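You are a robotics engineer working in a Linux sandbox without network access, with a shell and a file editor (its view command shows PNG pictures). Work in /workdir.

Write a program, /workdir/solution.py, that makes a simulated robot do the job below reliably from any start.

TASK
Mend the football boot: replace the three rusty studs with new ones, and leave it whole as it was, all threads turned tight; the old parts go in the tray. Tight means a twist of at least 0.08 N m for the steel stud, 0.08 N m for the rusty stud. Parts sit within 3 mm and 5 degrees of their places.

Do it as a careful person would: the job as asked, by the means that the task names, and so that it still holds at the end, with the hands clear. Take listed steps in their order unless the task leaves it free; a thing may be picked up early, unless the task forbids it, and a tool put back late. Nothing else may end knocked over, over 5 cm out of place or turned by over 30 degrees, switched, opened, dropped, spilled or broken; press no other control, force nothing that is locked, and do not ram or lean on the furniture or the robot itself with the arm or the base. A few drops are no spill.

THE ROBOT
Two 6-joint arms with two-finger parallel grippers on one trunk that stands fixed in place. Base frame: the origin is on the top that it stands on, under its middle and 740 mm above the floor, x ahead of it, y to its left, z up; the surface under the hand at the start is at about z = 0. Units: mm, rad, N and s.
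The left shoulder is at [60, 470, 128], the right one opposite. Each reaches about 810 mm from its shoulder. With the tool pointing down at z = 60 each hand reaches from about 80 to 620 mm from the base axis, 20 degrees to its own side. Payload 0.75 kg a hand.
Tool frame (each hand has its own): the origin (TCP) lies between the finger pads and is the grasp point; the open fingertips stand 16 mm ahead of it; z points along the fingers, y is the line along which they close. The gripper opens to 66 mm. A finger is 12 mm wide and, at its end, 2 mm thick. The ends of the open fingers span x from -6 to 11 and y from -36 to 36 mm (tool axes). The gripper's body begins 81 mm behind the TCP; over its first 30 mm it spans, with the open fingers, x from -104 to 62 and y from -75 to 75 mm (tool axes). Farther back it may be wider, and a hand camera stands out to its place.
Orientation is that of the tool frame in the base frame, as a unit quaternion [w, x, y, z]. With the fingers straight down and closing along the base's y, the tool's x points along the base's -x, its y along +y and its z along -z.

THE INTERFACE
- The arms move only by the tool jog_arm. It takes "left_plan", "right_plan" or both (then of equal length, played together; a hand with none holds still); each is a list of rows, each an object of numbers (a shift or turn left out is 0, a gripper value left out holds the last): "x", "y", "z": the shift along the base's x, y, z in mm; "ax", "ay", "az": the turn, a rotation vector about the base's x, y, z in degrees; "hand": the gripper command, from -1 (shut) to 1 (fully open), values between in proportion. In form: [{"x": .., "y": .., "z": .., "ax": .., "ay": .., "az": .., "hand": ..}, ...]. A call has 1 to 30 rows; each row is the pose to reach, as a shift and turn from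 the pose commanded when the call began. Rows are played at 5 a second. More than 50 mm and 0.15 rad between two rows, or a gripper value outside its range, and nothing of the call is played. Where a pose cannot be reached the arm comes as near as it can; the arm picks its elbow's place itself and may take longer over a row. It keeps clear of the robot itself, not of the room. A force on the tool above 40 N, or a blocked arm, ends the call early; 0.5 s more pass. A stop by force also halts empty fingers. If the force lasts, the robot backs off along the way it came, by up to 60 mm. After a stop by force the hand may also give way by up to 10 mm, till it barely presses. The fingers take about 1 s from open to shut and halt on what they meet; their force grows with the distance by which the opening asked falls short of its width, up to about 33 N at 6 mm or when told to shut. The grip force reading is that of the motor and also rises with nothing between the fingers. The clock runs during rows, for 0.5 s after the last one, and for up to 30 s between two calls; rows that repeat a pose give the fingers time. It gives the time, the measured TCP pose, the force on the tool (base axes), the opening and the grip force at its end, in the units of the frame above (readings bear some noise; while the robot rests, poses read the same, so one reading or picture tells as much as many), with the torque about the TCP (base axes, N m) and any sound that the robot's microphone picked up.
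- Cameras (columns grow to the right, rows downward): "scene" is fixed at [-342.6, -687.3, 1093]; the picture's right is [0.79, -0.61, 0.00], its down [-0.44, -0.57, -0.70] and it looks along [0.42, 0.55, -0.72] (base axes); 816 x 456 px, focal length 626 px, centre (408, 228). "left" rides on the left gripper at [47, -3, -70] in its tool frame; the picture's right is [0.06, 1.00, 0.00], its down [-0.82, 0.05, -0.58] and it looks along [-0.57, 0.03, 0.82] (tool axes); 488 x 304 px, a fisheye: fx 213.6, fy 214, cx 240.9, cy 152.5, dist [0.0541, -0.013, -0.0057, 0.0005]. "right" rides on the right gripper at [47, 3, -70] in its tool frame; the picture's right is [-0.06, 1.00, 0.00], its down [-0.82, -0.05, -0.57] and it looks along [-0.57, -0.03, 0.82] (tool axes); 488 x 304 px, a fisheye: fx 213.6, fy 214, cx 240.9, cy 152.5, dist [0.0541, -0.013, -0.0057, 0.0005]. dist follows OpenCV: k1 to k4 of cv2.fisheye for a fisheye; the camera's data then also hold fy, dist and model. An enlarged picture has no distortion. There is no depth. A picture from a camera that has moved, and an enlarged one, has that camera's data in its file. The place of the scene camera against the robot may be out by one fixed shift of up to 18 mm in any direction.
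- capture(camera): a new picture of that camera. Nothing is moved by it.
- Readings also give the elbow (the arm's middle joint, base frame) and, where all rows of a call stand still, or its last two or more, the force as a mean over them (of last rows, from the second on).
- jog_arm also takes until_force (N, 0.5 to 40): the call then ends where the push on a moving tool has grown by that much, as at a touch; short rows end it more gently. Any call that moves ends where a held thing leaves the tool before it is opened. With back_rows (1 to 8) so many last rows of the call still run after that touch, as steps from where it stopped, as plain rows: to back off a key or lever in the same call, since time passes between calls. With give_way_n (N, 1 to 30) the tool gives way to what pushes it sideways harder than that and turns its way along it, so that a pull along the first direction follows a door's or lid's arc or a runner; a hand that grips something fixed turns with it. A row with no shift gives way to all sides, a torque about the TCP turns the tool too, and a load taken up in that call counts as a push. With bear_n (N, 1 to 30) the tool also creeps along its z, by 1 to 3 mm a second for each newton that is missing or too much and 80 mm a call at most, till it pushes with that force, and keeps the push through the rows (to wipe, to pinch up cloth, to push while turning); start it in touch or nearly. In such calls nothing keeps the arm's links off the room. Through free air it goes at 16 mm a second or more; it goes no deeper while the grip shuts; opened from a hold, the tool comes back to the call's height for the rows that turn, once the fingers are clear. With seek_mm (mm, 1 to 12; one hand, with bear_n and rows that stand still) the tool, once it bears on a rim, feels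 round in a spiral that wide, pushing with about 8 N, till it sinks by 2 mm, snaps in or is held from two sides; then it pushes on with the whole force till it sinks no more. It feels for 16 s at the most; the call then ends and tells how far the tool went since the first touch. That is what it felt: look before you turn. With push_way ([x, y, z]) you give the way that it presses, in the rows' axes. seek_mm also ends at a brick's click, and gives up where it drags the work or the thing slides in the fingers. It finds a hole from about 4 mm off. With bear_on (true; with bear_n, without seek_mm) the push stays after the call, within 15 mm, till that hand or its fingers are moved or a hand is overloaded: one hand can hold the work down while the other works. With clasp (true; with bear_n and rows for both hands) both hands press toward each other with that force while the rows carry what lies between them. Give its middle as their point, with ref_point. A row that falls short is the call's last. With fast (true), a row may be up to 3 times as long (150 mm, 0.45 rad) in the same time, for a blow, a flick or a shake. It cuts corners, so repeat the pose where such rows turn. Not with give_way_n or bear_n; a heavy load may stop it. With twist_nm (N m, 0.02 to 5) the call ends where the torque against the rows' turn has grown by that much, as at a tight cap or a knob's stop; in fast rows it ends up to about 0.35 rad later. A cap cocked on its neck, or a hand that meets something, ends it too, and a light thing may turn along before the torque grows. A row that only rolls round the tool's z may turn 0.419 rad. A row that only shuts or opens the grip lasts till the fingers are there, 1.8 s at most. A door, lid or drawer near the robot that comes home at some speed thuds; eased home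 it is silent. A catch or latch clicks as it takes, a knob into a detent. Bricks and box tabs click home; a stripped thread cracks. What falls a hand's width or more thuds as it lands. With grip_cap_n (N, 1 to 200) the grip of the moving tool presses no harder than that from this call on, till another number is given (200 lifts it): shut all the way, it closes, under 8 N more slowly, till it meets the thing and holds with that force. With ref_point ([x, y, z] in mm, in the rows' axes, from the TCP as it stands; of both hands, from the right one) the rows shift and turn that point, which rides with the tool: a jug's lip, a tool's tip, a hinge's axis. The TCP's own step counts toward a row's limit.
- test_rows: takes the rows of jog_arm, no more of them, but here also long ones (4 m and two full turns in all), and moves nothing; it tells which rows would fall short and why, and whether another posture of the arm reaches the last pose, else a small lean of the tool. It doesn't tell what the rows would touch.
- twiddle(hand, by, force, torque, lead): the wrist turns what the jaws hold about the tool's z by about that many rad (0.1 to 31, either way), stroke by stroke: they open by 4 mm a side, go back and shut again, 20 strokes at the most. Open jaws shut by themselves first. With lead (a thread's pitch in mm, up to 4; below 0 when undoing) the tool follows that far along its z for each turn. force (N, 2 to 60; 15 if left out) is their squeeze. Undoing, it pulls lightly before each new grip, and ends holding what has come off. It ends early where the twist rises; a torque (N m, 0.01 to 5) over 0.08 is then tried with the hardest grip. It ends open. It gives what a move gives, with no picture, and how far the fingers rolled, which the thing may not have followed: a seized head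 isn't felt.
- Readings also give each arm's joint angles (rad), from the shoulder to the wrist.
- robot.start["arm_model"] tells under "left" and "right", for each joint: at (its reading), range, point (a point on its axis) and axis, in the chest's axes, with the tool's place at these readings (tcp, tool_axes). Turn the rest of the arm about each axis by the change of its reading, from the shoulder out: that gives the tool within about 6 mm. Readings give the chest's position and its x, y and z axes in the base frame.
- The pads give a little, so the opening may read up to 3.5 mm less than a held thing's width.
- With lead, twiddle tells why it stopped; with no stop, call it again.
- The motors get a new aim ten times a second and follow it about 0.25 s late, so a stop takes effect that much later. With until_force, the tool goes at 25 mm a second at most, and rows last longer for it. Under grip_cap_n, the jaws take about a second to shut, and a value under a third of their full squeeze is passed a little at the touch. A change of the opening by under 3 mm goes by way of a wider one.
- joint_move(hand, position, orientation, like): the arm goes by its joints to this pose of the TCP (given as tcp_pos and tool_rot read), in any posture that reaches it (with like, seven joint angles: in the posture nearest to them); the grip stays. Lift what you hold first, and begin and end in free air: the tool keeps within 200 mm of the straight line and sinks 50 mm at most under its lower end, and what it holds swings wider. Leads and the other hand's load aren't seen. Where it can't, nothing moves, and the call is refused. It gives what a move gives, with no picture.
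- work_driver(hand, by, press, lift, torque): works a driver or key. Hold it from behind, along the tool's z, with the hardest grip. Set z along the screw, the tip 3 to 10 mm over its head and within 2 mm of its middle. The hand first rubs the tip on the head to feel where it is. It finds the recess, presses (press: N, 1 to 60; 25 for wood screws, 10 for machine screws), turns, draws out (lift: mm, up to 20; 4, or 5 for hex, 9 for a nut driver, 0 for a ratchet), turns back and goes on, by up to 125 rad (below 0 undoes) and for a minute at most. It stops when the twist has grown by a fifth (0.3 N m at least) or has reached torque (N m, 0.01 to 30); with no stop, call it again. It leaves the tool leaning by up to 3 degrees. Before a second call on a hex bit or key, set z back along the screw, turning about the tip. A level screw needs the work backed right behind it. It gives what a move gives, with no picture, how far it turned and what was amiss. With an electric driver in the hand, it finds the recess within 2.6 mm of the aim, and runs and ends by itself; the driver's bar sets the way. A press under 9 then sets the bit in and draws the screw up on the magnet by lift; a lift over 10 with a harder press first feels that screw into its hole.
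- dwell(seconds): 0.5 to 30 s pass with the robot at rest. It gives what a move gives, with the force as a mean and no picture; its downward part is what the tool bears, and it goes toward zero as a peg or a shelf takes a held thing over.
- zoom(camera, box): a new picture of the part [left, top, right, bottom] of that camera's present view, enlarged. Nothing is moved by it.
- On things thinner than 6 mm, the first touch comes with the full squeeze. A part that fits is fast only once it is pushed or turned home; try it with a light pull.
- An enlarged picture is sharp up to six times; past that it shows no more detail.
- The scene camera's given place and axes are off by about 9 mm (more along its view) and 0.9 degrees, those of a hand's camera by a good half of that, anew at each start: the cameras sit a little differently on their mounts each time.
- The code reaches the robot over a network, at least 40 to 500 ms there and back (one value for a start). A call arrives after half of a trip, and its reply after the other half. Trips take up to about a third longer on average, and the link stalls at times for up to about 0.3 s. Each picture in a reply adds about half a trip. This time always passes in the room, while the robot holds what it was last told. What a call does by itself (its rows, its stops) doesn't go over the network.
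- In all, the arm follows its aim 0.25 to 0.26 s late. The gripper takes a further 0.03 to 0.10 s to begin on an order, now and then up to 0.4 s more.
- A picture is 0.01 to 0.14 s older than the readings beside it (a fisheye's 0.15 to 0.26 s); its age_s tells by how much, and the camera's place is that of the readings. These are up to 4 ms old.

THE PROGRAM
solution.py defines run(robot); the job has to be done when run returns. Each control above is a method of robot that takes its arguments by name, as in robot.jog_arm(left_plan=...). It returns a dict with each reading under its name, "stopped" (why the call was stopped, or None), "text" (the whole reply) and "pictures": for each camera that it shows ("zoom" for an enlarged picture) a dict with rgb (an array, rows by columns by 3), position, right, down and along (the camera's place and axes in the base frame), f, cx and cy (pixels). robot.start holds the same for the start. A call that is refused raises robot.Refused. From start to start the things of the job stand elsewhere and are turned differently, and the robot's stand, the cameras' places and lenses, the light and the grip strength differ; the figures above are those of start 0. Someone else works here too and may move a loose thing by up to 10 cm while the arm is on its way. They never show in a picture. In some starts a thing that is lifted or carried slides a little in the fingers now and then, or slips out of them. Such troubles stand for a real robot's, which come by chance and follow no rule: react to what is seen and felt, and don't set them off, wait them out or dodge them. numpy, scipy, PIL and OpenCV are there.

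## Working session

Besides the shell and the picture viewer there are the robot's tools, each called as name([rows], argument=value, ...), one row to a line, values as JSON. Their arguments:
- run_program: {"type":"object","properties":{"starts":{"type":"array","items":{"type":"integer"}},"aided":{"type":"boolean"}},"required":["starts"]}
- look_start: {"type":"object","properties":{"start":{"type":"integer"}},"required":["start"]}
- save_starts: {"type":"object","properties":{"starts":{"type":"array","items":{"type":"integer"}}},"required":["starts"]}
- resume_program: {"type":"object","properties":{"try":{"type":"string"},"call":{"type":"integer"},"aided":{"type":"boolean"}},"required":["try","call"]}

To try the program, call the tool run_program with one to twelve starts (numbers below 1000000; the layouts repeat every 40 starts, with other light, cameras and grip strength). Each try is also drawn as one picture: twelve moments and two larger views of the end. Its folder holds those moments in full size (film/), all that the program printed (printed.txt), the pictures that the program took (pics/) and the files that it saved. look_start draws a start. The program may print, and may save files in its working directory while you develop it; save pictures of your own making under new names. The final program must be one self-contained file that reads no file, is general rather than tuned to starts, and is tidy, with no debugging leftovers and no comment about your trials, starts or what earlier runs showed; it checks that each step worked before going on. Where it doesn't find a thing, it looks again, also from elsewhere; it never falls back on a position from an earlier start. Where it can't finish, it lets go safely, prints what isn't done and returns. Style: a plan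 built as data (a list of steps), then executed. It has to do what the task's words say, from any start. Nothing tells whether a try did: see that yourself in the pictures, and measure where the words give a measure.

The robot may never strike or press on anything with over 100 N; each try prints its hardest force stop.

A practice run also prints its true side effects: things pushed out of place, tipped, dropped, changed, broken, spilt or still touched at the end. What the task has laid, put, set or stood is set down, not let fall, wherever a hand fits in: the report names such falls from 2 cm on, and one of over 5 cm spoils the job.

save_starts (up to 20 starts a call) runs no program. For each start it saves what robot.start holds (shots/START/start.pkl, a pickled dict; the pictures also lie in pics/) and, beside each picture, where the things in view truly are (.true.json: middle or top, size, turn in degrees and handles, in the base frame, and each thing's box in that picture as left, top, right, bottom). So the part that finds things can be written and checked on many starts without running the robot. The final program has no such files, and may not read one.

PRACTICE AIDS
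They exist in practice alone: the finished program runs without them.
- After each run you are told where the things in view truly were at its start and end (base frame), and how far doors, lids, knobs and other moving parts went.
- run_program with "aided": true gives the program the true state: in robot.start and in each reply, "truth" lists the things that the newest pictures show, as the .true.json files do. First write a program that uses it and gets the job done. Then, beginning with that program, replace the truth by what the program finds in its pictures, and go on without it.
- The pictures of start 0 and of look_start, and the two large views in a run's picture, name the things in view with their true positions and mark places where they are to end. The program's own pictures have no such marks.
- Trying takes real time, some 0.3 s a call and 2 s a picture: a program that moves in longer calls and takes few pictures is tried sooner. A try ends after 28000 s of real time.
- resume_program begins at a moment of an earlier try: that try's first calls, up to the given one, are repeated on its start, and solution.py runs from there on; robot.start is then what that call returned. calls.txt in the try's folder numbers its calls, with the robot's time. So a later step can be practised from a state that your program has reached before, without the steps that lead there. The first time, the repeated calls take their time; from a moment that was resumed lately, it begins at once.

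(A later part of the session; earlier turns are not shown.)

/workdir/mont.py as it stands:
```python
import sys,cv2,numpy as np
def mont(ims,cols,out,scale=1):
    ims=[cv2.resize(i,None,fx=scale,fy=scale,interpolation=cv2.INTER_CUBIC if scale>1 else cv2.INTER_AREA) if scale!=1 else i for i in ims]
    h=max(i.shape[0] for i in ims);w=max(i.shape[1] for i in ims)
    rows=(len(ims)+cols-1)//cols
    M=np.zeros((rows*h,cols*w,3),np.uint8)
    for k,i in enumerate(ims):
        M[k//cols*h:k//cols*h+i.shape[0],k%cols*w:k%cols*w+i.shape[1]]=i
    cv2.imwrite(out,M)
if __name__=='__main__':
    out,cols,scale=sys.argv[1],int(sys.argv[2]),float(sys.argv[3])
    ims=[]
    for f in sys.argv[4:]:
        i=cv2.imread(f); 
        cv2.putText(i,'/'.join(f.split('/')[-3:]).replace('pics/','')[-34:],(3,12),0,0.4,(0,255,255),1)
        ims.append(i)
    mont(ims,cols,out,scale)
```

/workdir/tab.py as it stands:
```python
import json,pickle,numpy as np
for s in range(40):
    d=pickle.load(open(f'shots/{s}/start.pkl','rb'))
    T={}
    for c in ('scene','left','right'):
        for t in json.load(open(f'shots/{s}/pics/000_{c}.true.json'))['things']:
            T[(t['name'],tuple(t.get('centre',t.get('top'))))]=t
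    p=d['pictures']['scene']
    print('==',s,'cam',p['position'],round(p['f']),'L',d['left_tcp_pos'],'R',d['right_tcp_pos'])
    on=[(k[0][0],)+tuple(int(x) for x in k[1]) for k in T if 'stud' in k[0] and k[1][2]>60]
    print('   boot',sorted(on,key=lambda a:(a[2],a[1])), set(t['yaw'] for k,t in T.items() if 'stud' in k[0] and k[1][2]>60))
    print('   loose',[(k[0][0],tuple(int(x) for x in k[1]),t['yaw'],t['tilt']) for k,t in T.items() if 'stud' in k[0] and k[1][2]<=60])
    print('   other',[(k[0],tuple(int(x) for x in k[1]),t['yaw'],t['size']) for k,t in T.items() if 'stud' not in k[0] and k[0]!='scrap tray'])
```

```bash
cd /workdir && python3 tab.py; cat feas.py; cat ov.py; ls runs | tail -3; ls runs/021_start0; cat shots/0/*.true.json | head -c 3000; ls shots/0
```

```text
== 0 cam [-342.6 -687.3 1093. ] 626 L [253.5, 139.4, 327.2] R [277.9, -78.6, 326.3]
   boot [('s', 168, -80, 164), ('r', 217, -80, 164), ('r', 163, -25, 164), ('s', 218, -25, 164), ('s', 169, 110, 164), ('r', 211, 110, 164)] {-90.0}
   loose [('s', (245, -118, 13), 5.0, 0), ('s', (97, -140, 13), -70.0, 0), ('s', (266, -153, 13), -178.0, 0)]
   other [('leaflet', (430, -102, 133), -83.0, [420.0, 193.0, 265.0]), ('tray', (240, 240, 14), 160.0, [130.0, 100.0, 28.0])]
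== 1 cam [-213.9  649.5  795.1] 626 L [300.6, 470.6, 325.1] R [309.4, -170.0, 326.6]
   boot [('s', 218, -130, 164), ('r', 267, -130, 164), ('r', 213, -75, 164), ('s', 268, -75, 164), ('s', 219, 60, 164), ('r', 261, 60, 164)] {-90.0}
   loose [('s', (165, -383, 10), 77.0, 90), ('s', (224, -223, 13), 12.0, 0), ('s', (125, -188, 13), 91.0, 0)]
   other [('leaflet', (465, -217, 133), -88.0, [420.0, 193.0, 265.0]), ('tray', (221, 183, 14), 6.0, [130.0, 100.0, 28.0])]
== 2 cam [-244.1  651.1  659.4] 528 L [308.1, 173.7, 327.0] R [266.3, -112.1, 326.4]
   boot [('s', 218, -80, 164), ('r', 267, -80, 164), ('r', 213, -25, 164), ('s', 268, -25, 164), ('s', 219, 110, 164), ('r', 261, 110, 164)] {-90.0}
   loose [('s', (183, -385, 13), 41.0, 0), ('s', (122, -163, 13), -22.0, 0), ('s', (132, -79, 13), 132.0, 0)]
   other [('tray', (246, 287, 14), -97.0, [130.0, 100.0, 28.0]), ('leaflet', (462, -327, 133), -106.0, [420.0, 193.0, 265.0])]
== 3 cam [ -29.9  -75.9 1046. ] 587 L [260.1, 126.6, 326.8] R [275.5, -86.4, 326.4]
   boot [('s', 268, -80, 164), ('r', 317, -80, 164), ('r', 263, -25, 164), ('s', 318, -25, 164), ('s', 269, 110, 164), ('r', 311, 110, 164)] {-90.0}
   loose [('s', (409, -55, 13), 55.0, 0), ('s', (216, -61, 13), -85.0, 0), ('s', (246, -370, 13), 126.0, 0)]
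   other [('tray', (153, 101, 14), -153.0, [130.0, 100.0, 28.0]), ('leaflet', (570, -188, 133), -88.0, [420.0, 193.0, 265.0])]
== 4 cam [-377.7  709.3 1079.7] 626 L [256.2, 134.1, 326.7] R [301.0, -469.9, 325.0]
   boot [('s', 168, -80, 164), ('r', 217, -80, 164), ('r', 163, -25, 164), ('s', 218, -25, 164), ('s', 169, 110, 164), ('r', 211, 110, 164)] {-90.0}
   loose [('s', (89, -241, 13), -80.0, 0), ('s', (290, -162, 13), 42.0, 0), ('s', (98, -86, 13), -125.0, 0)]
   other [('tray', (233, 302, 14), -73.0, [130.0, 100.0, 28.0]), ('leaflet', (479, -218, 133), -97.0, [420.0, 193.0, 265.0])]
== 5 cam [-185.5  526.4  908.1] 551 L [301.0, 469.7, 325.1] R [289.4, -203.3, 327.0]
   boot [('s', 268, -130, 164), ('r', 317, -130, 164), ('r', 263, -75, 164), ('s', 318, -75, 164), ('s', 269, 60, 164), ('r', 311, 60, 164)] {-90.0}
   loose [('s', (416, -74, 13), 47.0, 0), ('s', (297, -436, 13), 72.0, 0), ('s', (407, -385, 10), -126.0, 114)]
   other [('leaflet', (557, -253, 133), -92.0, [420.0, 193.0, 265.0]), ('tray', (213, 212, 14), -87.0, [130.0, 100.0, 28.0])]
== 6 cam [-577.3 -654.8  815.3] 626 L [267.5, 108.8, 326.3] R [269.4, -105.4, 326.2]
   boot [('s', 218, -130, 164), ('r', 267, -130, 164), ('r', 213, -75, 164), ('s', 268, -75, 164), ('s', 219, 60, 164), ('r', 261, 60, 164)] {-90.0}
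   loose [('s', (178, -231, 13), -108.0, 0), ('s', (151, -32, 13), 135.0, 0), ('s', (134, -183, 13), -170.0, 0)]
   other [('tray', (302, 175, 14), 6.0, [130.0, 100.0, 28.0]), ('leaflet', (491, -173, 133), -108.0, [420.0, 193.0, 265.0])]
== 7 cam [-198.5  422.8 1040.8] 626 L [300.9, 469.7, 345.3] R [300.2, -186.6, 349.7]
   boot [('s', 268, -180, 164), ('r', 317, -180, 164), ('r', 263, -125, 164), ('s', 318, -125, 164), ('s', 269, 10, 164), ('r', 311, 10, 164)] {-90.0}
   loose [('s', (309, -484, 13), -106.0, 0), ('s', (189, -207, 13), -94.0, 0), ('s', (227, -330, 13), 95.0, 0)]
   other [('leaflet', (506, -341, 133), -90.0, [420.0, 193.0, 265.0]), ('tray', (354, 213, 14), -96.0, [130.0, 100.0, 28.0])]
== 8 cam [-419.  -526.8  755.6] 611 L [306.6, 285.5, 359.4] R [300.7, -469.6, 325.2]
   boot [('s', 218, 20, 164), ('r', 267, 20, 164), ('r', 213, 75, 164), ('s', 268, 75, 164), ('s', 219, 210, 164), ('r', 261, 210, 164)] {-90.0}
   loose [('s', (317, 103, 13), 21.0, 0), ('s', (133, -248, 13), 133.0, 0), ('s', (185, -53, 13), -9.0, 0)]
   other [('tray', (239, 364, 14), -79.0, [130.0, 100.0, 28.0]), ('leaflet', (509, -180, 133), -100.0, [420.0, 193.0, 265.0])]
== 9 cam [-449.7  391.6 1195.1] 626 L [275.3, 87.6, 326.2] R [267.3, -109.6, 326.6]
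   boot [('s', 218, -130, 164), ('r', 267, -130, 164), ('r', 213, -75, 164), ('s', 268, -75, 164), ('s', 219, 60, 164), ('r', 261, 60, 164)] {-90.0}
   loose [('s', (115, -173, 13), -90.0, 0), ('s', (357, -82, 13), -142.0, 0), ('s', (201, -165, 13), -178.0, 0)]
   other [('tray', (205, 170, 14), 37.0, [130.0, 100.0, 28.0]), ('leaflet', (478, -400, 133), -82.0, [420.0, 193.0, 265.0])]
== 10 cam [-172.7  638.9  663.4] 471 L [298.0, 190.7, 327.3] R [278.2, -77.6, 326.3]
   boot [('s', 168, -80, 164), ('r', 217, -80, 164), ('r', 163, -25, 164), ('s', 218, -25, 164), ('s', 169, 110, 164), ('r', 211, 110, 164)] {-90.0}
   loose [('s', (257, -173, 13), -39.0, 0), ('s', (84, -107, 13), -174.0, 0), ('s', (95, -272, 10), 36.0, 114)]
   other [('leaflet', (469, -300, 133), -99.0, [420.0, 193.0, 265.0]), ('tray', (17, 174, 14), 12.0, [130.0, 100.0, 28.0])]
== 11 cam [-555.   634.8  940.5] 626 L [286.2, 208.1, 327.1] R [300.6, -470.4, 324.8]
   boot [('s', 268, -30, 164), ('r', 317, -30, 164), ('r', 263, 25, 164), ('s', 318, 25, 164), ('s', 269, 160, 164), ('r', 311, 160, 164)] {-90.0}
   loose [('s', (194, -318, 13), -176.0, 0), ('s', (217, -255, 9), -87.0, 90), ('s', (380, -108, 13), 179.0, 0)]
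   other [('tray', (310, 314, 14), -126.0, [130.0, 100.0, 28.0])]
== 12 cam [-194.5   85.2 1359.5] 626 L [278.1, 78.5, 326.3] R [268.1, -106.5, 326.5]
   boot [('s', 268, -80, 164), ('r', 317, -80, 164), ('r', 263, -25, 164), ('s', 318, -25, 164), ('s', 269, 110, 164), ('r', 311, 110, 164)] {-90.0}
   loose [('s', (283, -143, 13), 55.0, 0), ('s', (297, -397, 13), 68.0, 0), ('s', (195, -71, 13), -117.0, 0)]
   other [('tray', (210, 257, 14), -89.0, [130.0, 100.0, 28.0]), ('leaflet', (614, -153, 133), -87.0, [420.0, 193.0, 265.0])]
== 13 cam [-490.5  540.2  693.9] 597 L [300.6, 470.4, 325.1] R [254.6, -136.4, 326.6]
   boot [('s', 218, -130, 164), ('r', 267, -130, 164), ('r', 213, -75, 164), ('s', 268, -75, 164), ('s', 219, 60, 164), ('r', 261, 60, 164)] {-90.0}
   loose [('s', (306, 62, 13), -128.0, 0), ('s', (184, -218, 13), -60.0, 0), ('s', (139, -359, 13), 115.0, 0)]
   other [('leaflet', (461, -205, 133), -73.0, [420.0, 193.0, 265.0]), ('tray', (173, 245, 14), -112.0, [130.0, 100.0, 28.0])]
== 14 cam [-274.5  534.5  783.8] 512 L [260.0, 125.5, 327.0] R [268.8, -106.6, 326.2]
   boot [('s', 268, -80, 164), ('r', 317, -80, 164), ('r', 263, -25, 164), ('s', 318, -25, 164), ('s', 269, 110, 164), ('r', 311, 110, 164)] {-90.0}
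   loose [('s', (374, -123, 13), 40.0, 0), ('s', (216, -297, 13), 65.0, 0), ('s', (200, -173, 13), -168.0, 0)]
   other [('tray', (208, 275, 14), -121.0, [130.0, 100.0, 28.0]), ('leaflet', (554, -313, 133), -85.0, [420.0, 193.0, 265.0])]
== 15 cam [ -27.5 -478.1  894.3] 626 L [254.9, 136.5, 327.4] R [278.6, -77.3, 325.4]
   boot [('s', 268, -80, 164), ('r', 317, -80, 164), ('r', 263, -25, 164), ('s', 318, -25, 164), ('s', 269, 110, 164), ('r', 311, 110, 164)] {-90.0}
   loose [('s', (405, -252, 10), -83.0, 114), ('s', (207, -4, 13), -112.0, 0)]
   other [('tray', (423, 117, 14), 0.0, [130.0, 100.0, 28.0]), ('leaflet', (546, -198, 133), -95.0, [420.0, 193.0, 265.0])]
== 16 cam [-339.3  476.7  810.7] 545 L [292.9, 198.0, 327.2] R [300.4, -470.1, 324.9]
   boot [('s', 218, -30, 164), ('r', 267, -30, 164), ('r', 213, 25, 164), ('s', 268, 25, 164), ('s', 219, 160, 164), ('r', 261, 160, 164)] {-90.0}
   loose [('s', (151, -305, 13), -116.0, 0), ('s', (171, -265, 13), -37.0, 0), ('s', (347, -108, 13), -70.0, 0)]
   other [('tray', (230, 341, 14), -113.0, [130.0, 100.0, 28.0]), ('leaflet', (508, -213, 133), -81.0, [420.0, 193.0, 265.0])]
== 17 cam [-183.4 -601.6  820.1] 624 L [264.5, 116.4, 327.0] R [272.8, -95.3, 326.3]
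   boot [('s', 268, -80, 164), ('r', 317, -80, 164), ('r', 263, -25, 164), ('s', 318, -25, 164), ('s', 269, 110, 164), ('r', 311, 110, 164)] {-90.0}
   loose [('s', (222, -238, 13), -12.0, 0), ('s', (185, -268, 9), 87.0, 90)]
   other [('tray', (292, 309, 14), -125.0, [130.0, 100.0, 28.0]), ('leaflet', (578, -256, 133), -91.0, [420.0, 193.0, 265.0])]
== 18 cam [-232.8 -626.5 1214.3] 626 L [277.7, 80.0, 326.3] R [289.8, -204.2, 327.0]
   boot [('s', 268, -180, 164), ('r', 317, -180, 164), ('r', 263, -125, 164), ('s', 318, -125, 164), ('s', 269, 10, 164), ('r', 311, 10, 164)] {-90.0}
   loose [('s', (228, -363, 13), -16.0, 0), ('s', (219, -15, 13), 41.0, 0), ('s', (170, -225, 13), -167.0, 0)]
   other [('tray', (357, 159, 14), -64.0, [130.0, 100.0, 28.0]), ('leaflet', (530, -321, 133), -104.0, [420.0, 193.0, 265.0])]
== 19 cam [-305.4  506.9  896. ] 535 L [281.1, 215.4, 327.5] R [300.6, -469.5, 325.2]
   boot [('s', 168, -30, 164), ('r', 217, -30, 164), ('r', 163, 25, 164), ('s', 218, 25, 164), ('s', 169, 160, 164), ('r', 211, 160, 164)] {-90.0}
   loose [('s', (237, -124, 13), -180.0, 0), ('s', (94, -301, 13), -96.0, 0), ('s', (225, -318, 13), 61.0, 0)]
   other [('tray', (258, 370, 14), -79.0, [130.0, 100.0, 28.0]), ('leaflet', (452, -108, 133), -80.0, [420.0, 193.0, 265.0])]
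== 20 cam [-110.6 -399.8  880.3] 484 L [275.5, 86.6, 326.5] R [292.7, -198.0, 328.0]
   boot [('s', 268, -130, 164), ('r', 317, -130, 164), ('r', 263, -75, 164), ('s', 318, -75, 164), ('s', 269, 60, 164), ('r', 311, 60, 164)] {-90.0}
   loose [('s', (209, -300, 13), 77.0, 0), ('s', (175, -244, 13), -39.0, 0)]
   other [('leaflet', (510, -145, 133), -91.0, [420.0, 193.0, 265.0]), ('tray', (410, 167, 14), -79.0, [130.0, 100.0, 28.0])]
== 21 cam [-367.9  473.4  696.1] 544 L [278.9, 76.6, 326.1] R [256.7, -132.9, 327.0]
   boot [('s', 218, -130, 164), ('r', 267, -130, 164), ('r', 213, -75, 164), ('s', 268, -75, 164), ('s', 219, 60, 164), ('r', 261, 60, 164)] {-90.0}
   loose [('s', (174, -298, 13), 95.0, 0), ('s', (146, -93, 13), 46.0, 0), ('s', (171, -32, 13), 25.0, 0)]
   other [('leaflet', (480, -196, 133), -89.0, [420.0, 193.0, 265.0]), ('tray', (119, 175, 14), -90.0, [130.0, 100.0, 28.0])]
== 22 cam [-192.7 -630.1  851.7] 626 L [316.3, 274.4, 327.3] R [300.3, -470.5, 324.6]
   boot [('s', 218, -30, 164), ('r', 267, -30, 164), ('r', 213, 25, 164), ('s', 268, 25, 164), ('s', 219, 160, 164), ('r', 261, 160, 164)] {-90.0}
   loose [('s', (172, 97, 10), 176.0, 114), ('s', (125, 53, 13), -131.0, 0), ('s', (304, -39, 13), 47.0, 0)]
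   other [('tray', (146, 273, 14), -113.0, [130.0, 100.0, 28.0]), ('leaflet', (506, -251, 133), -83.0, [420.0, 193.0, 265.0])]
== 23 cam [ -92.3 -520.8 1042.1] 618 L [300.7, 470.2, 324.8] R [313.7, -277.0, 327.4]
   boot [('s', 268, -130, 164), ('r', 317, -130, 164), ('r', 263, -75, 164), ('s', 318, -75, 164), ('s', 269, 60, 164), ('r', 311, 60, 164)] {-90.0}
   loose [('s', (194, -224, 13), 20.0, 0), ('s', (234, -283, 13), -36.0, 0), ('s', (372, -417, 10), -1.0, 114)]
   other [('leaflet', (574, -300, 133), -82.0, [420.0, 193.0, 265.0])]
== 24 cam [-1803.4  1604.2  1345. ] 626 L [275.6, 85.8, 326.4] R [293.2, -197.2, 327.5]
   boot [('s', 218, -130, 164), ('r', 267, -130, 164), ('r', 213, -75, 164), ('s', 268, -75, 164), ('s', 219, 60, 164), ('r', 261, 60, 164)] {-90.0}
   loose [('s', (146, -227, 13), 78.0, 0), ('s', (159, -266, 13), 153.0, 0), ('s', (355, -102, 13), 16.0, 0)]
   other [('leaflet', (454, -359, 133), -82.0, [420.0, 193.0, 265.0]), ('tray', (134, 261, 14), -111.0, [130.0, 100.0, 28.0])]
== 25 cam [-382.4 -534.7  868.1] 626 L [296.9, 384.9, 327.7] R [300.5, -470.7, 325.4]
   boot [('s', 168, 20, 164), ('r', 217, 20, 164), ('r', 163, 75, 164), ('s', 218, 75, 164), ('s', 169, 210, 164), ('r', 211, 210, 164)] {-90.0}
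   loose [('s', (127, -146, 13), 146.0, 0), ('s', (64, -124, 13), 29.0, 0), ('s', (252, 26, 13), -113.0, 0)]
   other [('tray', (318, 372, 14), -67.0, [130.0, 100.0, 28.0]), ('leaflet', (457, -153, 133), -103.0, [420.0, 193.0, 265.0])]
== 26 cam [ -76.3 -468.4  964.5] 626 L [319.6, 371.9, 327.6] R [300.7, -469.8, 325.0]
   boot [('s', 268, 20, 164), ('r', 317, 20, 164), ('r', 263, 75, 164), ('s', 318, 75, 164), ('s', 269, 210, 164), ('r', 311, 210, 164)] {-90.0}
   loose [('s', (413, 111, 13), -178.0, 0), ('s', (352, -57, 13), -29.0, 0), ('s', (282, -72, 13), 145.0, 0)]
   other [('tray', (314, 324, 14), -12.0, [130.0, 100.0, 28.0])]
== 27 cam [-255.1  332.2 1005.7] 626 L [300.4, 469.6, 325.1] R [277.6, -218.6, 353.6]
   boot [('s', 268, -180, 164), ('r', 317, -180, 164), ('r', 263, -125, 164), ('s', 318, -125, 164), ('s', 269, 10, 164), ('r', 311, 10, 164)] {-90.0}
   loose [('s', (225, -394, 13), 62.0, 0), ('s', (394, -238, 13), 143.0, 0), ('s', (428, -312, 10), -32.0, 114)]
   other [('leaflet', (562, -293, 133), -80.0, [420.0, 193.0, 265.0]), ('tray', (402, 207, 14), -95.0, [130.0, 100.0, 28.0])]
== 28 cam [-397.1  421.   843.7] 626 L [301.1, 469.6, 346.3] R [290.2, -201.7, 350.8]
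   boot [('s', 268, -130, 164), ('r', 317, -130, 164), ('r', 263, -75, 164), ('s', 318, -75, 164), ('s', 269, 60, 164), ('r', 311, 60, 164)] {-90.0}
   loose [('s', (200, -341, 13), 119.0, 0), ('s', (218, -446, 13), 117.0, 0), ('s', (227, -392, 13), -155.0, 0)]
   other [('leaflet', (496, -281, 133), -82.0, [420.0, 193.0, 265.0])]
== 29 cam [-555.9 -632.7 1083.2] 626 L [267.3, 110.4, 326.7] R [307.7, -173.6, 327.0]
   boot [('s', 168, -80, 164), ('r', 217, -80, 164), ('r', 163, -25, 164), ('s', 218, -25, 164), ('s', 169, 110, 164), ('r', 211, 110, 164)] {-90.0}
   loose [('s', (275, 2, 13), -81.0, 0), ('s', (174, -363, 13), -168.0, 0), ('s', (212, -362, 9), -179.0, 90)]
   other [('leaflet', (453, -316, 133), -104.0, [420.0, 193.0, 265.0]), ('tray', (124, 244, 14), -57.0, [130.0, 100.0, 28.0])]
== 30 cam [-249.8  455.6 1027.8] 626 L [300.6, 470.5, 324.6] R [279.9, -215.4, 327.7]
   boot [('s', 218, -130, 164), ('r', 267, -130, 164), ('r', 213, -75, 164), ('s', 268, -75, 164), ('s', 219, 60, 164), ('r', 261, 60, 164)] {-90.0}
   loose [('s', (114, -240, 13), 171.0, 0), ('s', (151, -238, 13), 124.0, 0), ('s', (201, -203, 13), -34.0, 0)]
   other [('leaflet', (528, -371, 133), -88.0, [420.0, 193.0, 265.0])]
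== 31 cam [-237.1 -635.3  794.9] 626 L [273.2, 225.2, 327.5] R [300.9, -469.7, 325.0]
   boot [('s', 218, -30, 164), ('r', 267, -30, 164), ('r', 213, 25, 164), ('s', 268, 25, 164), ('s', 219, 160, 164), ('r', 261, 160, 164)] {-90.0}
   loose [('s', (143, -116, 13), -62.0, 0), ('s', (295, -110, 9), -178.0, 90), ('s', (345, 6, 13), 35.0, 0)]
   other [('tray', (355, 321, 14), -68.0, [130.0, 100.0, 28.0])]
== 32 cam [-352.9  244.6  845.9] 611 L [305.8, 177.7, 327.1] R [300.9, -470.4, 325.2]
   boot [('s', 268, -30, 164), ('r', 317, -30, 164), ('r', 263, 25, 164), ('s', 318, 25, 164), ('s', 269, 160, 164), ('r', 311, 160, 164)] {-90.0}
   loose [('s', (281, -118, 13), 20.0, 0), ('s', (407, -193, 10), 62.0, 114), ('s', (194, -180, 13), 17.0, 0)]
   other [('tray', (131, 142, 14), 94.0, [130.0, 100.0, 28.0]), ('leaflet', (573, -275, 133), -77.0, [420.0, 193.0, 265.0])]
== 33 cam [-518.7 -655.7 1096.1] 626 L [300.5, 469.8, 324.7] R [303.5, -180.8, 327.1]
   boot [('s', 268, -130, 164), ('r', 317, -130, 164), ('r', 263, -75, 164), ('s', 318, -75, 164), ('s', 269, 60, 164), ('r', 311, 60, 164)] {-90.0}
   loose [('s', (170, -357, 13), 97.0, 0), ('s', (196, -57, 13), -123.0, 0), ('s', (191, -315, 13), -78.0, 0)]
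   other [('leaflet', (519, -277, 133), -94.0, [420.0, 193.0, 265.0]), ('tray', (237, 173, 14), -85.0, [130.0, 100.0, 28.0])]
== 34 cam [-353.4 -513.2  794.1] 607 L [304.8, 179.7, 326.8] R [300.2, -469.9, 325.0]
   boot [('s', 268, -30, 164), ('r', 317, -30, 164), ('r', 263, 25, 164), ('s', 318, 25, 164), ('s', 269, 160, 164), ('r', 311, 160, 164)] {-90.0}
   loose [('s', (357, -12, 13), 102.0, 0), ('s', (211, -303, 13), 59.0, 0), ('s', (178, -164, 13), 128.0, 0)]
   other [('tray', (166, 236, 14), -121.0, [130.0, 100.0, 28.0]), ('leaflet', (513, -214, 133), -98.0, [420.0, 193.0, 265.0])]
== 35 cam [-181.5 -564.4  896.4] 562 L [277.9, 79.6, 326.5] R [264.4, -116.6, 327.0]
   boot [('s', 218, -80, 164), ('r', 267, -80, 164), ('r', 213, -25, 164), ('s', 268, -25, 164), ('s', 219, 110, 164), ('r', 261, 110, 164)] {-90.0}
   loose [('s', (254, -155, 13), -164.0, 0), ('s', (154, -220, 13), 106.0, 0), ('s', (183, -402, 13), -126.0, 0)]
   other [('tray', (407, 24, 14), 88.0, [130.0, 100.0, 28.0]), ('leaflet', (561, -276, 133), -90.0, [420.0, 193.0, 265.0])]
== 36 cam [-370.8 -431.7  952.9] 605 L [304.7, 180.4, 326.6] R [300.6, -469.9, 325.1]
   boot [('s', 168, -80, 164), ('r', 217, -80, 164), ('r', 163, -25, 164), ('s', 218, -25, 164), ('s', 169, 110, 164), ('r', 211, 110, 164)] {-90.0}
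   loose [('s', (233, -172, 13), -26.0, 0), ('s', (63, -227, 13), 30.0, 0), ('s', (186, -384, 13), -122.0, 0)]
   other [('leaflet', (388, -263, 133), -92.0, [420.0, 193.0, 265.0]), ('tray', (247, 306, 14), -76.0, [130.0, 100.0, 28.0])]
== 37 cam [-104.2 -603.1  909. ] 626 L [266.3, 233.6, 355.0] R [300.7, -469.6, 325.1]
   boot [('s', 218, -30, 164), ('r', 267, -30, 164), ('r', 213, 25, 164), ('s', 268, 25, 164), ('s', 219, 160, 164), ('r', 261, 160, 164)] {-90.0}
   loose [('s', (304, -26, 13), 20.0, 0), ('s', (167, -15, 13), -35.0, 0), ('s', (151, -187, 13), -171.0, 0)]
   other [('tray', (124, 270, 14), -70.0, [130.0, 100.0, 28.0])]
== 38 cam [-524.4 -754.7  920.1] 626 L [264.5, 117.2, 326.9] R [264.5, -116.4, 326.4]
   boot [('s', 268, -80, 164), ('r', 317, -80, 164), ('r', 263, -25, 164), ('s', 318, -25, 164), ('s', 269, 110, 164), ('r', 311, 110, 164)] {-90.0}
   loose [('s', (223, -38, 13), 55.0, 0), ('s', (221, -153, 13), -16.0, 0), ('s', (169, -301, 13), -90.0, 0)]
   other [('tray', (398, 197, 14), -76.0, [130.0, 100.0, 28.0]), ('leaflet', (569, -300, 133), -99.0, [420.0, 193.0, 265.0])]
== 39 cam [-492.5  893.8  495.6] 626 L [272.4, 95.1, 326.6] R [254.5, -135.7, 326.6]
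   boot [('s', 268, -130, 164), ('r', 317, -130, 164), ('r', 263, -75, 164), ('s', 318, -75, 164), ('s', 269, 60, 164), ('r', 311, 60, 164)] {-90.0}
   loose [('s', (372, -17, 13), 90.0, 0), ('s', (359, -220, 13), 30.0, 0), ('s', (228, -278, 13), -117.0, 0)]
   other [('tray', (191, 177, 14), -67.0, [130.0, 100.0, 28.0]), ('leaflet', (522, -172, 133), -96.0, [420.0, 193.0, 265.0])]
import json,pickle,time,sys
from core import *
np.set_printoptions(precision=1,suppress=True,linewidth=220)
def truth(s):
    T={}
    for c in ('scene','left','right'):
        for t in json.load(open(f'shots/{s}/pics/000_{c}.true.json'))['things']: T[(t['name'],tuple(t.get('centre',t.get('top'))))]=t
    return list(T.values())
class R: pass
def world(s):
    r=R();r.start=pickle.load(open(f'shots/{s}/start.pkl','rb'));arms=[Arm(r,n) for n in('left','right')]
    room=Room([a.chain.shoulder for a in arms]);room.surveyed=True;T=truth(s)
    h=max((t['centre'] for t in T if 'rusty' in t['name']),key=lambda c:c[1]);room.boot=pose(place=[h[0]-21,h[1]-95,0])
    for t in T:
        if t['name']=='tray': room.tray=pose(turn([0,0,t['yaw']]),t['centre'][:2]+[0])
        if t['name']=='leaflet': room.leaflet=pose(turn([0,0,t['yaw']+90]),t['centre'][:2]+[0])@pose(place=[-96,0,0])
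    for k in range(6): room.studs.append(Stud(room.boot@pose(place=seat(k)),k in(1,2,5),k))
    loose=[t for t in T if 'stud' in t['name'] and t['centre'][2]<50]
    return arms,room,loose
def show(c): 
    m=c.min(1);return ' '.join('%d:%.1f'%(SLANTS[i],m[i]) for i in np.argsort(SLANTS) if np.isfinite(m[i]))
if __name__=='__main__':
  for s in map(int,sys.argv[1:]):
    arms,room,loose=world(s);print('==',s,room.boot[:2,3])
    for k in(1,2,5):
        for a in arms:
            t=time.time();_,c=reaches(room,a,room.boot@pose(place=seat(k)+[0,0,5]),HOLDS,room.studs[k]);print(' socket',k,a.name,show(c))
    for t in loose:
        for yaw in ([0] if t['tilt']==0 else range(0,360,45)):
            F=pose(turn([0,0,yaw])@turn([0,t['tilt'],0]),t['centre'])@pose(place=[0,0,-13])
            for a in arms:
                t0=time.time();c=show(reaches(room,a,F,HOLDS)[1])
                if c or a.name=='right': print(' stud',t['centre'],t['tilt'],yaw,a.name,c)
  print(time.time()-t0)
import pickle,itertools,numpy as np,cv2
from core import *
from mont import mont
def shot(d):
    s=Shot.__new__(Shot);s.__dict__.update(d);return s
def drawbox(im,s,T,lo,hi,k=1,col=(0,255,255)):
    c=np.array(list(itertools.product(*zip(lo,hi))),float);p=(s.project(apply(T,c))*k).astype(int)
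    for i in range(8):
        for b in(1,2,4):
            if not i&b: cv2.line(im,tuple(p[i]),tuple(p[i|b]),col,1,cv2.LINE_AA)
if __name__=='__main__':
    out=pickle.load(open('runs/020_start3/out.pkl','rb'));ims=[]
    for d,T,k in out[:4]:
        s=shot(d);im=cv2.resize((255*(s.rgb[...,::-1]/255.)**.55).astype(np.uint8),None,fx=1.6,fy=1.6,interpolation=cv2.INTER_CUBIC)
        for c in finger_corners(66):
            cv2.polylines(im,[cv2.convexHull((s.project(apply(T,c))*1.6).astype(np.int32))],True,(0,255,0))
        drawbox(im,s,T,(-22,-75,-107),(33,75,-81),1.6);drawbox(im,s,T,(-104,-22,-140),(-55,22,-85),1.6,(0,0,255));drawbox(im,s,T,(35,-10,-92),(62,10,-66),1.6,(255,0,255))
        drawbox(im,s,T,(-30,-30,-215),(30,30,-107),1.6,(255,0,0))
        ims.append(im[100:660,120:700])
    mont(ims,2,'v/a.png')
019_start6
020_start3
021_start0
calls.txt
film
film.png
log.txt
out.pkl
pics
printed.txt
q.txt
solution.py
pics
start.pklcat: 'shots/0/*.true.json': No such file or directory
```

run_program(starts=[1,5,10,11,15,17,22,23,27,29,31,32], aided=true)

```text
start 1: the program ran to its end; ended at 103 s after 66 calls; force stops 0; side effects: none; picture: runs/022_start1/film.png
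truly, at the start (base frame, mm): steel stud middle [219.0, 60.0, 164.0], turned -90.0 degrees; steel stud middle [165.0, -383.0, 10.0], turned 77.0 degrees; steel stud middle [224.0, -223.0, 13.0], turned 12.0 degrees; steel stud middle [268.0, -75.0, 164.0], turned -90.0 degrees; steel stud middle [218.0, -130.0, 164.0], turned -90.0 degrees; steel stud middle [125.0, -188.0, 13.0], turned 91.0 degrees; rusty stud middle [261.0, 60.0, 164.0], turned -90.0 degrees; rusty stud middle [213.0, -75.0, 164.0], turned -90.0 degrees; rusty stud middle [267.0, -130.0, 164.0], turned -90.0 degrees; scrap tray top [221.0, 183.0, 4.0], turned 6.0 degrees; leaflet middle [465.0, -217.0, 133.0], turned -88.0 degrees; tray middle [221.0, 183.0, 14.0], turned 6.0 degrees
truly, at the end (base frame, mm): steel stud middle [219.0, 60.0, 164.0], turned -90.0 degrees; steel stud middle [165.0, -383.0, 10.0], turned 77.0 degrees; steel stud middle [224.0, -223.0, 13.0], turned 12.0 degrees; steel stud middle [268.0, -75.0, 164.0], turned -90.0 degrees; steel stud middle [218.0, -130.0, 164.0], turned -90.0 degrees; steel stud middle [125.0, -188.0, 13.0], turned 91.0 degrees; rusty stud middle [261.0, 60.0, 164.0], turned -90.0 degrees; rusty stud middle [213.0, -75.0, 164.0], turned -90.0 degrees; rusty stud middle [267.0, -130.0, 164.0], turned -90.0 degrees; scrap tray top [221.0, 183.0, 4.0], turned 6.0 degrees; leaflet middle [465.0, -217.0, 133.0], turned -88.0 degrees; tray middle [221.0, 183.0, 14.0], turned 6.0 degrees

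start 5: the program ran to its end; ended at 90 s after 63 calls; force stops 0; side effects: none; picture: runs/022_start5/film.png
truly, at the start (base frame, mm): steel stud middle [269.0, 60.0, 164.0], turned -90.0 degrees; steel stud middle [416.0, -74.0, 13.0], turned 47.0 degrees; steel stud middle [297.0, -436.0, 13.0], turned 72.0 degrees; steel stud middle [318.0, -75.0, 164.0], turned -90.0 degrees; steel stud middle [268.0, -130.0, 164.0], turned -90.0 degrees; steel stud middle [407.0, -385.0, 10.0], turned -126.0 degrees; rusty stud middle [311.0, 60.0, 164.0], turned -90.0 degrees; rusty stud middle [263.0, -75.0, 164.0], turned -90.0 degrees; rusty stud middle [317.0, -130.0, 164.0], turned -90.0 degrees; scrap tray top [213.0, 212.0, 4.0], turned -87.0 degrees; leaflet middle [557.0, -253.0, 133.0], turned -92.0 degrees; tray middle [213.0, 212.0, 14.0], turned -87.0 degrees
truly, at the end (base frame, mm): steel stud middle [269.0, 60.0, 164.0], turned -90.0 degrees; steel stud middle [416.0, -74.0, 13.0], turned 47.0 degrees; steel stud middle [297.0, -436.0, 13.0], turned 72.0 degrees; steel stud middle [318.0, -75.0, 164.0], turned -90.0 degrees; steel stud middle [268.0, -130.0, 164.0], turned -90.0 degrees; steel stud middle [407.0, -385.0, 10.0], turned -126.0 degrees; rusty stud middle [311.0, 60.0, 164.0], turned -90.0 degrees; rusty stud middle [263.0, -75.0, 164.0], turned -90.0 degrees; rusty stud middle [317.0, -130.0, 164.0], turned -90.0 degrees; scrap tray top [213.0, 212.0, 4.0], turned -87.0 degrees; tray middle [213.0, 212.0, 14.0], turned -87.0 degrees

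start 10: the program ran to its end; ended at 93 s after 64 calls; force stops 0; side effects: none; picture: runs/022_start10/film.png
truly, at the start (base frame, mm): steel stud middle [169.0, 110.0, 164.0], turned -90.0 degrees; steel stud middle [257.0, -173.0, 13.0], turned -39.0 degrees; steel stud middle [84.0, -107.0, 13.0], turned -174.0 degrees; steel stud middle [218.0, -25.0, 164.0], turned -90.0 degrees; steel stud middle [168.0, -80.0, 164.0], turned -90.0 degrees; steel stud middle [95.0, -272.0, 10.0], turned 36.0 degrees; rusty stud middle [211.0, 110.0, 164.0], turned -90.0 degrees; rusty stud middle [163.0, -25.0, 164.0], turned -90.0 degrees; rusty stud middle [217.0, -80.0, 164.0], turned -90.0 degrees; scrap tray top [17.0, 174.0, 4.0], turned 12.0 degrees; leaflet middle [469.0, -300.0, 133.0], turned -99.0 degrees; tray middle [17.0, 174.0, 14.0], turned 12.0 degrees
truly, at the end (base frame, mm): steel stud middle [169.0, 110.0, 164.0], turned -90.0 degrees; steel stud middle [257.0, -173.0, 13.0], turned -39.0 degrees; steel stud middle [84.0, -107.0, 13.0], turned -174.0 degrees; steel stud middle [218.0, -25.0, 164.0], turned -90.0 degrees; steel stud middle [168.0, -80.0, 164.0], turned -90.0 degrees; steel stud middle [95.0, -272.0, 10.0], turned 36.0 degrees; rusty stud middle [211.0, 110.0, 164.0], turned -90.0 degrees; rusty stud middle [163.0, -25.0, 164.0], turned -90.0 degrees; rusty stud middle [217.0, -80.0, 164.0], turned -90.0 degrees; scrap tray top [17.0, 174.0, 4.0], turned 12.0 degrees; leaflet middle [469.0, -300.0, 133.0], turned -99.0 degrees

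start 11: the program ran to its end; ended at 87 s after 68 calls; force stops 0; side effects: none; picture: runs/022_start11/film.png
truly, at the start (base frame, mm): steel stud middle [269.0, 160.0, 164.0], turned -90.0 degrees; steel stud middle [194.0, -318.0, 13.0], turned -176.0 degrees; steel stud middle [217.0, -255.0, 9.0], turned -87.0 degrees; steel stud middle [318.0, 25.0, 164.0], turned -90.0 degrees; steel stud middle [268.0, -30.0, 164.0], turned -90.0 degrees; steel stud middle [380.0, -108.0, 13.0], turned 179.0 degrees; rusty stud middle [311.0, 160.0, 164.0], turned -90.0 degrees; rusty stud middle [263.0, 25.0, 164.0], turned -90.0 degrees; rusty stud middle [317.0, -30.0, 164.0], turned -90.0 degrees; scrap tray top [310.0, 314.0, 4.0], turned -126.0 degrees; tray middle [310.0, 314.0, 14.0], turned -126.0 degrees
truly, at the end (base frame, mm): steel stud middle [269.0, 160.0, 164.0], turned -90.0 degrees; steel stud middle [194.0, -318.0, 13.0], turned -176.0 degrees; steel stud middle [217.0, -255.0, 9.0], turned -87.0 degrees; steel stud middle [318.0, 25.0, 164.0], turned -90.0 degrees; steel stud middle [268.0, -30.0, 164.0], turned -90.0 degrees; steel stud middle [380.0, -108.0, 13.0], turned 179.0 degrees; rusty stud middle [311.0, 160.0, 164.0], turned -90.0 degrees; rusty stud middle [263.0, 25.0, 164.0], turned -90.0 degrees; rusty stud middle [317.0, -30.0, 164.0], turned -90.0 degrees; scrap tray top [310.0, 314.0, 4.0], turned -126.0 degrees; tray middle [310.0, 314.0, 14.0], turned -126.0 degrees

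start 15: the program ran to its end; ended at 99 s after 65 calls; force stops 0; side effects: none; picture: runs/022_start15/film.png
truly, at the start (base frame, mm): steel stud middle [269.0, 110.0, 164.0], turned -90.0 degrees; steel stud middle [405.0, -252.0, 10.0], turned -83.0 degrees; steel stud middle [207.0, -4.0, 13.0], turned -112.0 degrees; steel stud middle [318.0, -25.0, 164.0], turned -90.0 degrees; steel stud middle [268.0, -80.0, 164.0], turned -90.0 degrees; rusty stud middle [311.0, 110.0, 164.0], turned -90.0 degrees; rusty stud middle [263.0, -25.0, 164.0], turned -90.0 degrees; rusty stud middle [317.0, -80.0, 164.0], turned -90.0 degrees; scrap tray top [423.0, 117.0, 4.0], turned 0.0 degrees; tray middle [423.0, 117.0, 14.0], turned 0.0 degrees; leaflet middle [546.0, -198.0, 133.0], turned -95.0 degrees
truly, at the end (base frame, mm): steel stud middle [269.0, 110.0, 164.0], turned -90.0 degrees; steel stud middle [405.0, -252.0, 10.0], turned -83.0 degrees; steel stud middle [207.0, -4.0, 13.0], turned -112.0 degrees; steel stud middle [318.0, -25.0, 164.0], turned -90.0 degrees; steel stud middle [268.0, -80.0, 164.0], turned -90.0 degrees; steel stud middle [374.0, -124.0, 13.0], turned 119.0 degrees; rusty stud middle [311.0, 110.0, 164.0], turned -90.0 degrees; rusty stud middle [263.0, -25.0, 164.0], turned -90.0 degrees; rusty stud middle [317.0, -80.0, 164.0], turned -90.0 degrees; scrap tray top [423.0, 117.0, 4.0], turned 0.0 degrees

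start 17: the program ran to its end; ended at 106 s after 67 calls; force stops 0; side effects: none; picture: runs/022_start17/film.png
truly, at the start (base frame, mm): steel stud middle [269.0, 110.0, 164.0], turned -90.0 degrees; steel stud middle [222.0, -238.0, 13.0], turned -12.0 degrees; steel stud middle [318.0, -25.0, 164.0], turned -90.0 degrees; steel stud middle [268.0, -80.0, 164.0], turned -90.0 degrees; steel stud middle [185.0, -268.0, 9.0], turned 87.0 degrees; rusty stud middle [311.0, 110.0, 164.0], turned -90.0 degrees; rusty stud middle [263.0, -25.0, 164.0], turned -90.0 degrees; rusty stud middle [317.0, -80.0, 164.0], turned -90.0 degrees; scrap tray top [292.0, 309.0, 4.0], turned -125.0 degrees; tray middle [292.0, 309.0, 14.0], turned -125.0 degrees; leaflet middle [578.0, -256.0, 133.0], turned -91.0 degrees
truly, at the end (base frame, mm): steel stud middle [269.0, 110.0, 164.0], turned -90.0 degrees; steel stud middle [372.0, -56.0, 13.0], turned 8.0 degrees; steel stud middle [222.0, -238.0, 13.0], turned -12.0 degrees; steel stud middle [318.0, -25.0, 164.0], turned -90.0 degrees; steel stud middle [268.0, -80.0, 164.0], turned -90.0 degrees; steel stud middle [185.0, -268.0, 9.0], turned 87.0 degrees; rusty stud middle [311.0, 110.0, 164.0], turned -90.0 degrees; rusty stud middle [263.0, -25.0, 164.0], turned -90.0 degrees; rusty stud middle [317.0, -80.0, 164.0], turned -90.0 degrees; scrap tray top [292.0, 309.0, 4.0], turned -125.0 degrees; tray middle [292.0, 309.0, 14.0], turned -125.0 degrees

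start 22: the program ran to its end; ended at 94 s after 64 calls; force stops 0; side effects: none; picture: runs/022_start22/film.png
truly, at the start (base frame, mm): steel stud middle [219.0, 160.0, 164.0], turned -90.0 degrees; steel stud middle [172.0, 97.0, 10.0], turned 176.0 degrees; steel stud middle [125.0, 53.0, 13.0], turned -131.0 degrees; steel stud middle [268.0, 25.0, 164.0], turned -90.0 degrees; steel stud middle [218.0, -30.0, 164.0], turned -90.0 degrees; steel stud middle [304.0, -39.0, 13.0], turned 47.0 degrees; rusty stud middle [261.0, 160.0, 164.0], turned -90.0 degrees; rusty stud middle [213.0, 25.0, 164.0], turned -90.0 degrees; rusty stud middle [267.0, -30.0, 164.0], turned -90.0 degrees; scrap tray top [146.0, 273.0, 4.0], turned -113.0 degrees; tray middle [146.0, 273.0, 14.0], turned -113.0 degrees; leaflet middle [506.0, -251.0, 133.0], turned -83.0 degrees
truly, at the end (base frame, mm): steel stud middle [219.0, 160.0, 164.0], turned -90.0 degrees; steel stud middle [172.0, 97.0, 10.0], turned 176.0 degrees; steel stud middle [125.0, 53.0, 13.0], turned -131.0 degrees; steel stud middle [268.0, 25.0, 164.0], turned -90.0 degrees; steel stud middle [218.0, -30.0, 164.0], turned -90.0 degrees; steel stud middle [304.0, -39.0, 13.0], turned 47.0 degrees; rusty stud middle [261.0, 160.0, 164.0], turned -90.0 degrees; rusty stud middle [213.0, 25.0, 164.0], turned -90.0 degrees; rusty stud middle [267.0, -30.0, 164.0], turned -90.0 degrees; scrap tray top [146.0, 273.0, 4.0], turned -113.0 degrees; tray middle [146.0, 273.0, 14.0], turned -113.0 degrees; leaflet middle [506.0, -251.0, 133.0], turned -83.0 degrees

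start 23: the program ran to its end; ended at 86 s after 66 calls; force stops 0; side effects: none; picture: runs/022_start23/film.png
truly, at the start (base frame, mm): steel stud middle [269.0, 60.0, 164.0], turned -90.0 degrees; steel stud middle [194.0, -224.0, 13.0], turned 20.0 degrees; steel stud middle [234.0, -283.0, 13.0], turned -36.0 degrees; steel stud middle [318.0, -75.0, 164.0], turned -90.0 degrees; steel stud middle [268.0, -130.0, 164.0], turned -90.0 degrees; steel stud middle [372.0, -417.0, 10.0], turned -1.0 degrees; rusty stud middle [311.0, 60.0, 164.0], turned -90.0 degrees; rusty stud middle [263.0, -75.0, 164.0], turned -90.0 degrees; rusty stud middle [317.0, -130.0, 164.0], turned -90.0 degrees; scrap tray top [151.0, 25.0, 4.0], turned 108.0 degrees; leaflet middle [574.0, -300.0, 133.0], turned -82.0 degrees
truly, at the end (base frame, mm): steel stud middle [269.0, 60.0, 164.0], turned -90.0 degrees; steel stud middle [194.0, -224.0, 13.0], turned 20.0 degrees; steel stud middle [234.0, -283.0, 13.0], turned -36.0 degrees; steel stud middle [318.0, -75.0, 164.0], turned -90.0 degrees; steel stud middle [268.0, -130.0, 164.0], turned -90.0 degrees; steel stud middle [372.0, -417.0, 10.0], turned -1.0 degrees; rusty stud middle [311.0, 60.0, 164.0], turned -90.0 degrees; rusty stud middle [263.0, -75.0, 164.0], turned -90.0 degrees; rusty stud middle [317.0, -130.0, 164.0], turned -90.0 degrees; scrap tray top [151.0, 25.0, 4.0], turned 108.0 degrees; leaflet middle [574.0, -300.0, 133.0], turned -82.0 degrees

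start 27: the program ran to its end; ended at 118 s after 66 calls; force stops 0; side effects: none; picture: runs/022_start27/film.png
truly, at the start (base frame, mm): steel stud middle [269.0, 10.0, 164.0], turned -90.0 degrees; steel stud middle [225.0, -394.0, 13.0], turned 62.0 degrees; steel stud middle [394.0, -238.0, 13.0], turned 143.0 degrees; steel stud middle [318.0, -125.0, 164.0], turned -90.0 degrees; steel stud middle [268.0, -180.0, 164.0], turned -90.0 degrees; steel stud middle [428.0, -312.0, 10.0], turned -32.0 degrees; rusty stud middle [311.0, 10.0, 164.0], turned -90.0 degrees; rusty stud middle [263.0, -125.0, 164.0], turned -90.0 degrees; rusty stud middle [317.0, -180.0, 164.0], turned -90.0 degrees; scrap tray top [402.0, 207.0, 4.0], turned -95.0 degrees; leaflet middle [562.0, -293.0, 133.0], turned -80.0 degrees; tray middle [402.0, 207.0, 14.0], turned -95.0 degrees
truly, at the end (base frame, mm): steel stud middle [269.0, 10.0, 164.0], turned -90.0 degrees; steel stud middle [225.0, -394.0, 13.0], turned 62.0 degrees; steel stud middle [394.0, -238.0, 13.0], turned 143.0 degrees; steel stud middle [318.0, -125.0, 164.0], turned -90.0 degrees; steel stud middle [268.0, -180.0, 164.0], turned -90.0 degrees; steel stud middle [428.0, -312.0, 10.0], turned -32.0 degrees; rusty stud middle [311.0, 10.0, 164.0], turned -90.0 degrees; rusty stud middle [263.0, -125.0, 164.0], turned -90.0 degrees; rusty stud middle [317.0, -180.0, 164.0], turned -90.0 degrees; scrap tray top [402.0, 207.0, 4.0], turned -95.0 degrees; tray middle [402.0, 207.0, 14.0], turned -95.0 degrees; leaflet middle [562.0, -293.0, 133.0], turned -80.0 degrees

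start 29: the program ran to its end; ended at 98 s after 65 calls; force stops 0; side effects: none; picture: runs/022_start29/film.png
truly, at the start (base frame, mm): steel stud middle [169.0, 110.0, 164.0], turned -90.0 degrees; steel stud middle [275.0, 2.0, 13.0], turned -81.0 degrees; steel stud middle [174.0, -363.0, 13.0], turned -168.0 degrees; steel stud middle [218.0, -25.0, 164.0], turned -90.0 degrees; steel stud middle [168.0, -80.0, 164.0], turned -90.0 degrees; steel stud middle [212.0, -362.0, 9.0], turned -179.0 degrees; rusty stud middle [211.0, 110.0, 164.0], turned -90.0 degrees; rusty stud middle [163.0, -25.0, 164.0], turned -90.0 degrees; rusty stud middle [217.0, -80.0, 164.0], turned -90.0 degrees; scrap tray top [124.0, 244.0, 4.0], turned -57.0 degrees; leaflet middle [453.0, -316.0, 133.0], turned -104.0 degrees; tray middle [124.0, 244.0, 14.0], turned -57.0 degrees
truly, at the end (base frame, mm): steel stud middle [169.0, 110.0, 164.0], turned -90.0 degrees; steel stud middle [275.0, 2.0, 13.0], turned -81.0 degrees; steel stud middle [174.0, -363.0, 13.0], turned -168.0 degrees; steel stud middle [218.0, -25.0, 164.0], turned -90.0 degrees; steel stud middle [168.0, -80.0, 164.0], turned -90.0 degrees; steel stud middle [212.0, -362.0, 9.0], turned -179.0 degrees; rusty stud middle [211.0, 110.0, 164.0], turned -90.0 degrees; rusty stud middle [163.0, -25.0, 164.0], turned -90.0 degrees; rusty stud middle [217.0, -80.0, 164.0], turned -90.0 degrees; scrap tray top [124.0, 244.0, 4.0], turned -57.0 degrees; leaflet middle [453.0, -316.0, 133.0], turned -104.0 degrees; tray middle [124.0, 244.0, 14.0], turned -57.0 degrees

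start 31: the program ran to its end; ended at 96 s after 65 calls; force stops 0; side effects: none; picture: runs/022_start31/film.png
truly, at the start (base frame, mm): steel stud middle [219.0, 160.0, 164.0], turned -90.0 degrees; steel stud middle [143.0, -116.0, 13.0], turned -62.0 degrees; steel stud middle [295.0, -110.0, 9.0], turned -178.0 degrees; steel stud middle [268.0, 25.0, 164.0], turned -90.0 degrees; steel stud middle [218.0, -30.0, 164.0], turned -90.0 degrees; steel stud middle [345.0, 6.0, 13.0], turned 35.0 degrees; rusty stud middle [261.0, 160.0, 164.0], turned -90.0 degrees; rusty stud middle [213.0, 25.0, 164.0], turned -90.0 degrees; rusty stud middle [267.0, -30.0, 164.0], turned -90.0 degrees; scrap tray top [355.0, 321.0, 4.0], turned -68.0 degrees; tray middle [355.0, 321.0, 14.0], turned -68.0 degrees
truly, at the end (base frame, mm): steel stud middle [219.0, 160.0, 164.0], turned -90.0 degrees; steel stud middle [143.0, -116.0, 13.0], turned -62.0 degrees; steel stud middle [295.0, -110.0, 9.0], turned -178.0 degrees; steel stud middle [268.0, 25.0, 164.0], turned -90.0 degrees; steel stud middle [218.0, -30.0, 164.0], turned -90.0 degrees; steel stud middle [345.0, 6.0, 13.0], turned 35.0 degrees; rusty stud middle [261.0, 160.0, 164.0], turned -90.0 degrees; rusty stud middle [213.0, 25.0, 164.0], turned -90.0 degrees; rusty stud middle [267.0, -30.0, 164.0], turned -90.0 degrees; scrap tray top [355.0, 321.0, 4.0], turned -68.0 degrees; tray middle [355.0, 321.0, 14.0], turned -68.0 degrees

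start 32: the program ran to its end; ended at 92 s after 67 calls; force stops 0; side effects: none; picture: runs/022_start32/film.png
truly, at the start (base frame, mm): steel stud middle [269.0, 160.0, 164.0], turned -90.0 degrees; steel stud middle [281.0, -118.0, 13.0], turned 20.0 degrees; steel stud middle [407.0, -193.0, 10.0], turned 62.0 degrees; steel stud middle [318.0, 25.0, 164.0], turned -90.0 degrees; steel stud middle [268.0, -30.0, 164.0], turned -90.0 degrees; steel stud middle [194.0, -180.0, 13.0], turned 17.0 degrees; rusty stud middle [311.0, 160.0, 164.0], turned -90.0 degrees; rusty stud middle [263.0, 25.0, 164.0], turned -90.0 degrees; rusty stud middle [317.0, -30.0, 164.0], turned -90.0 degrees; scrap tray top [131.0, 142.0, 4.0], turned 94.0 degrees; tray middle [131.0, 142.0, 14.0], turned 94.0 degrees; leaflet middle [573.0, -275.0, 133.0], turned -77.0 degrees
truly, at the end (base frame, mm): steel stud middle [269.0, 160.0, 164.0], turned -90.0 degrees; steel stud middle [281.0, -118.0, 13.0], turned 20.0 degrees; steel stud middle [407.0, -193.0, 10.0], turned 62.0 degrees; steel stud middle [318.0, 25.0, 164.0], turned -90.0 degrees; steel stud middle [268.0, -30.0, 164.0], turned -90.0 degrees; steel stud middle [194.0, -180.0, 13.0], turned 17.0 degrees; rusty stud middle [311.0, 160.0, 164.0], turned -90.0 degrees; rusty stud middle [263.0, 25.0, 164.0], turned -90.0 degrees; rusty stud middle [317.0, -30.0, 164.0], turned -90.0 degrees; scrap tray top [131.0, 142.0, 4.0], turned 94.0 degrees; leaflet middle [573.0, -275.0, 133.0], turned -77.0 degrees
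```

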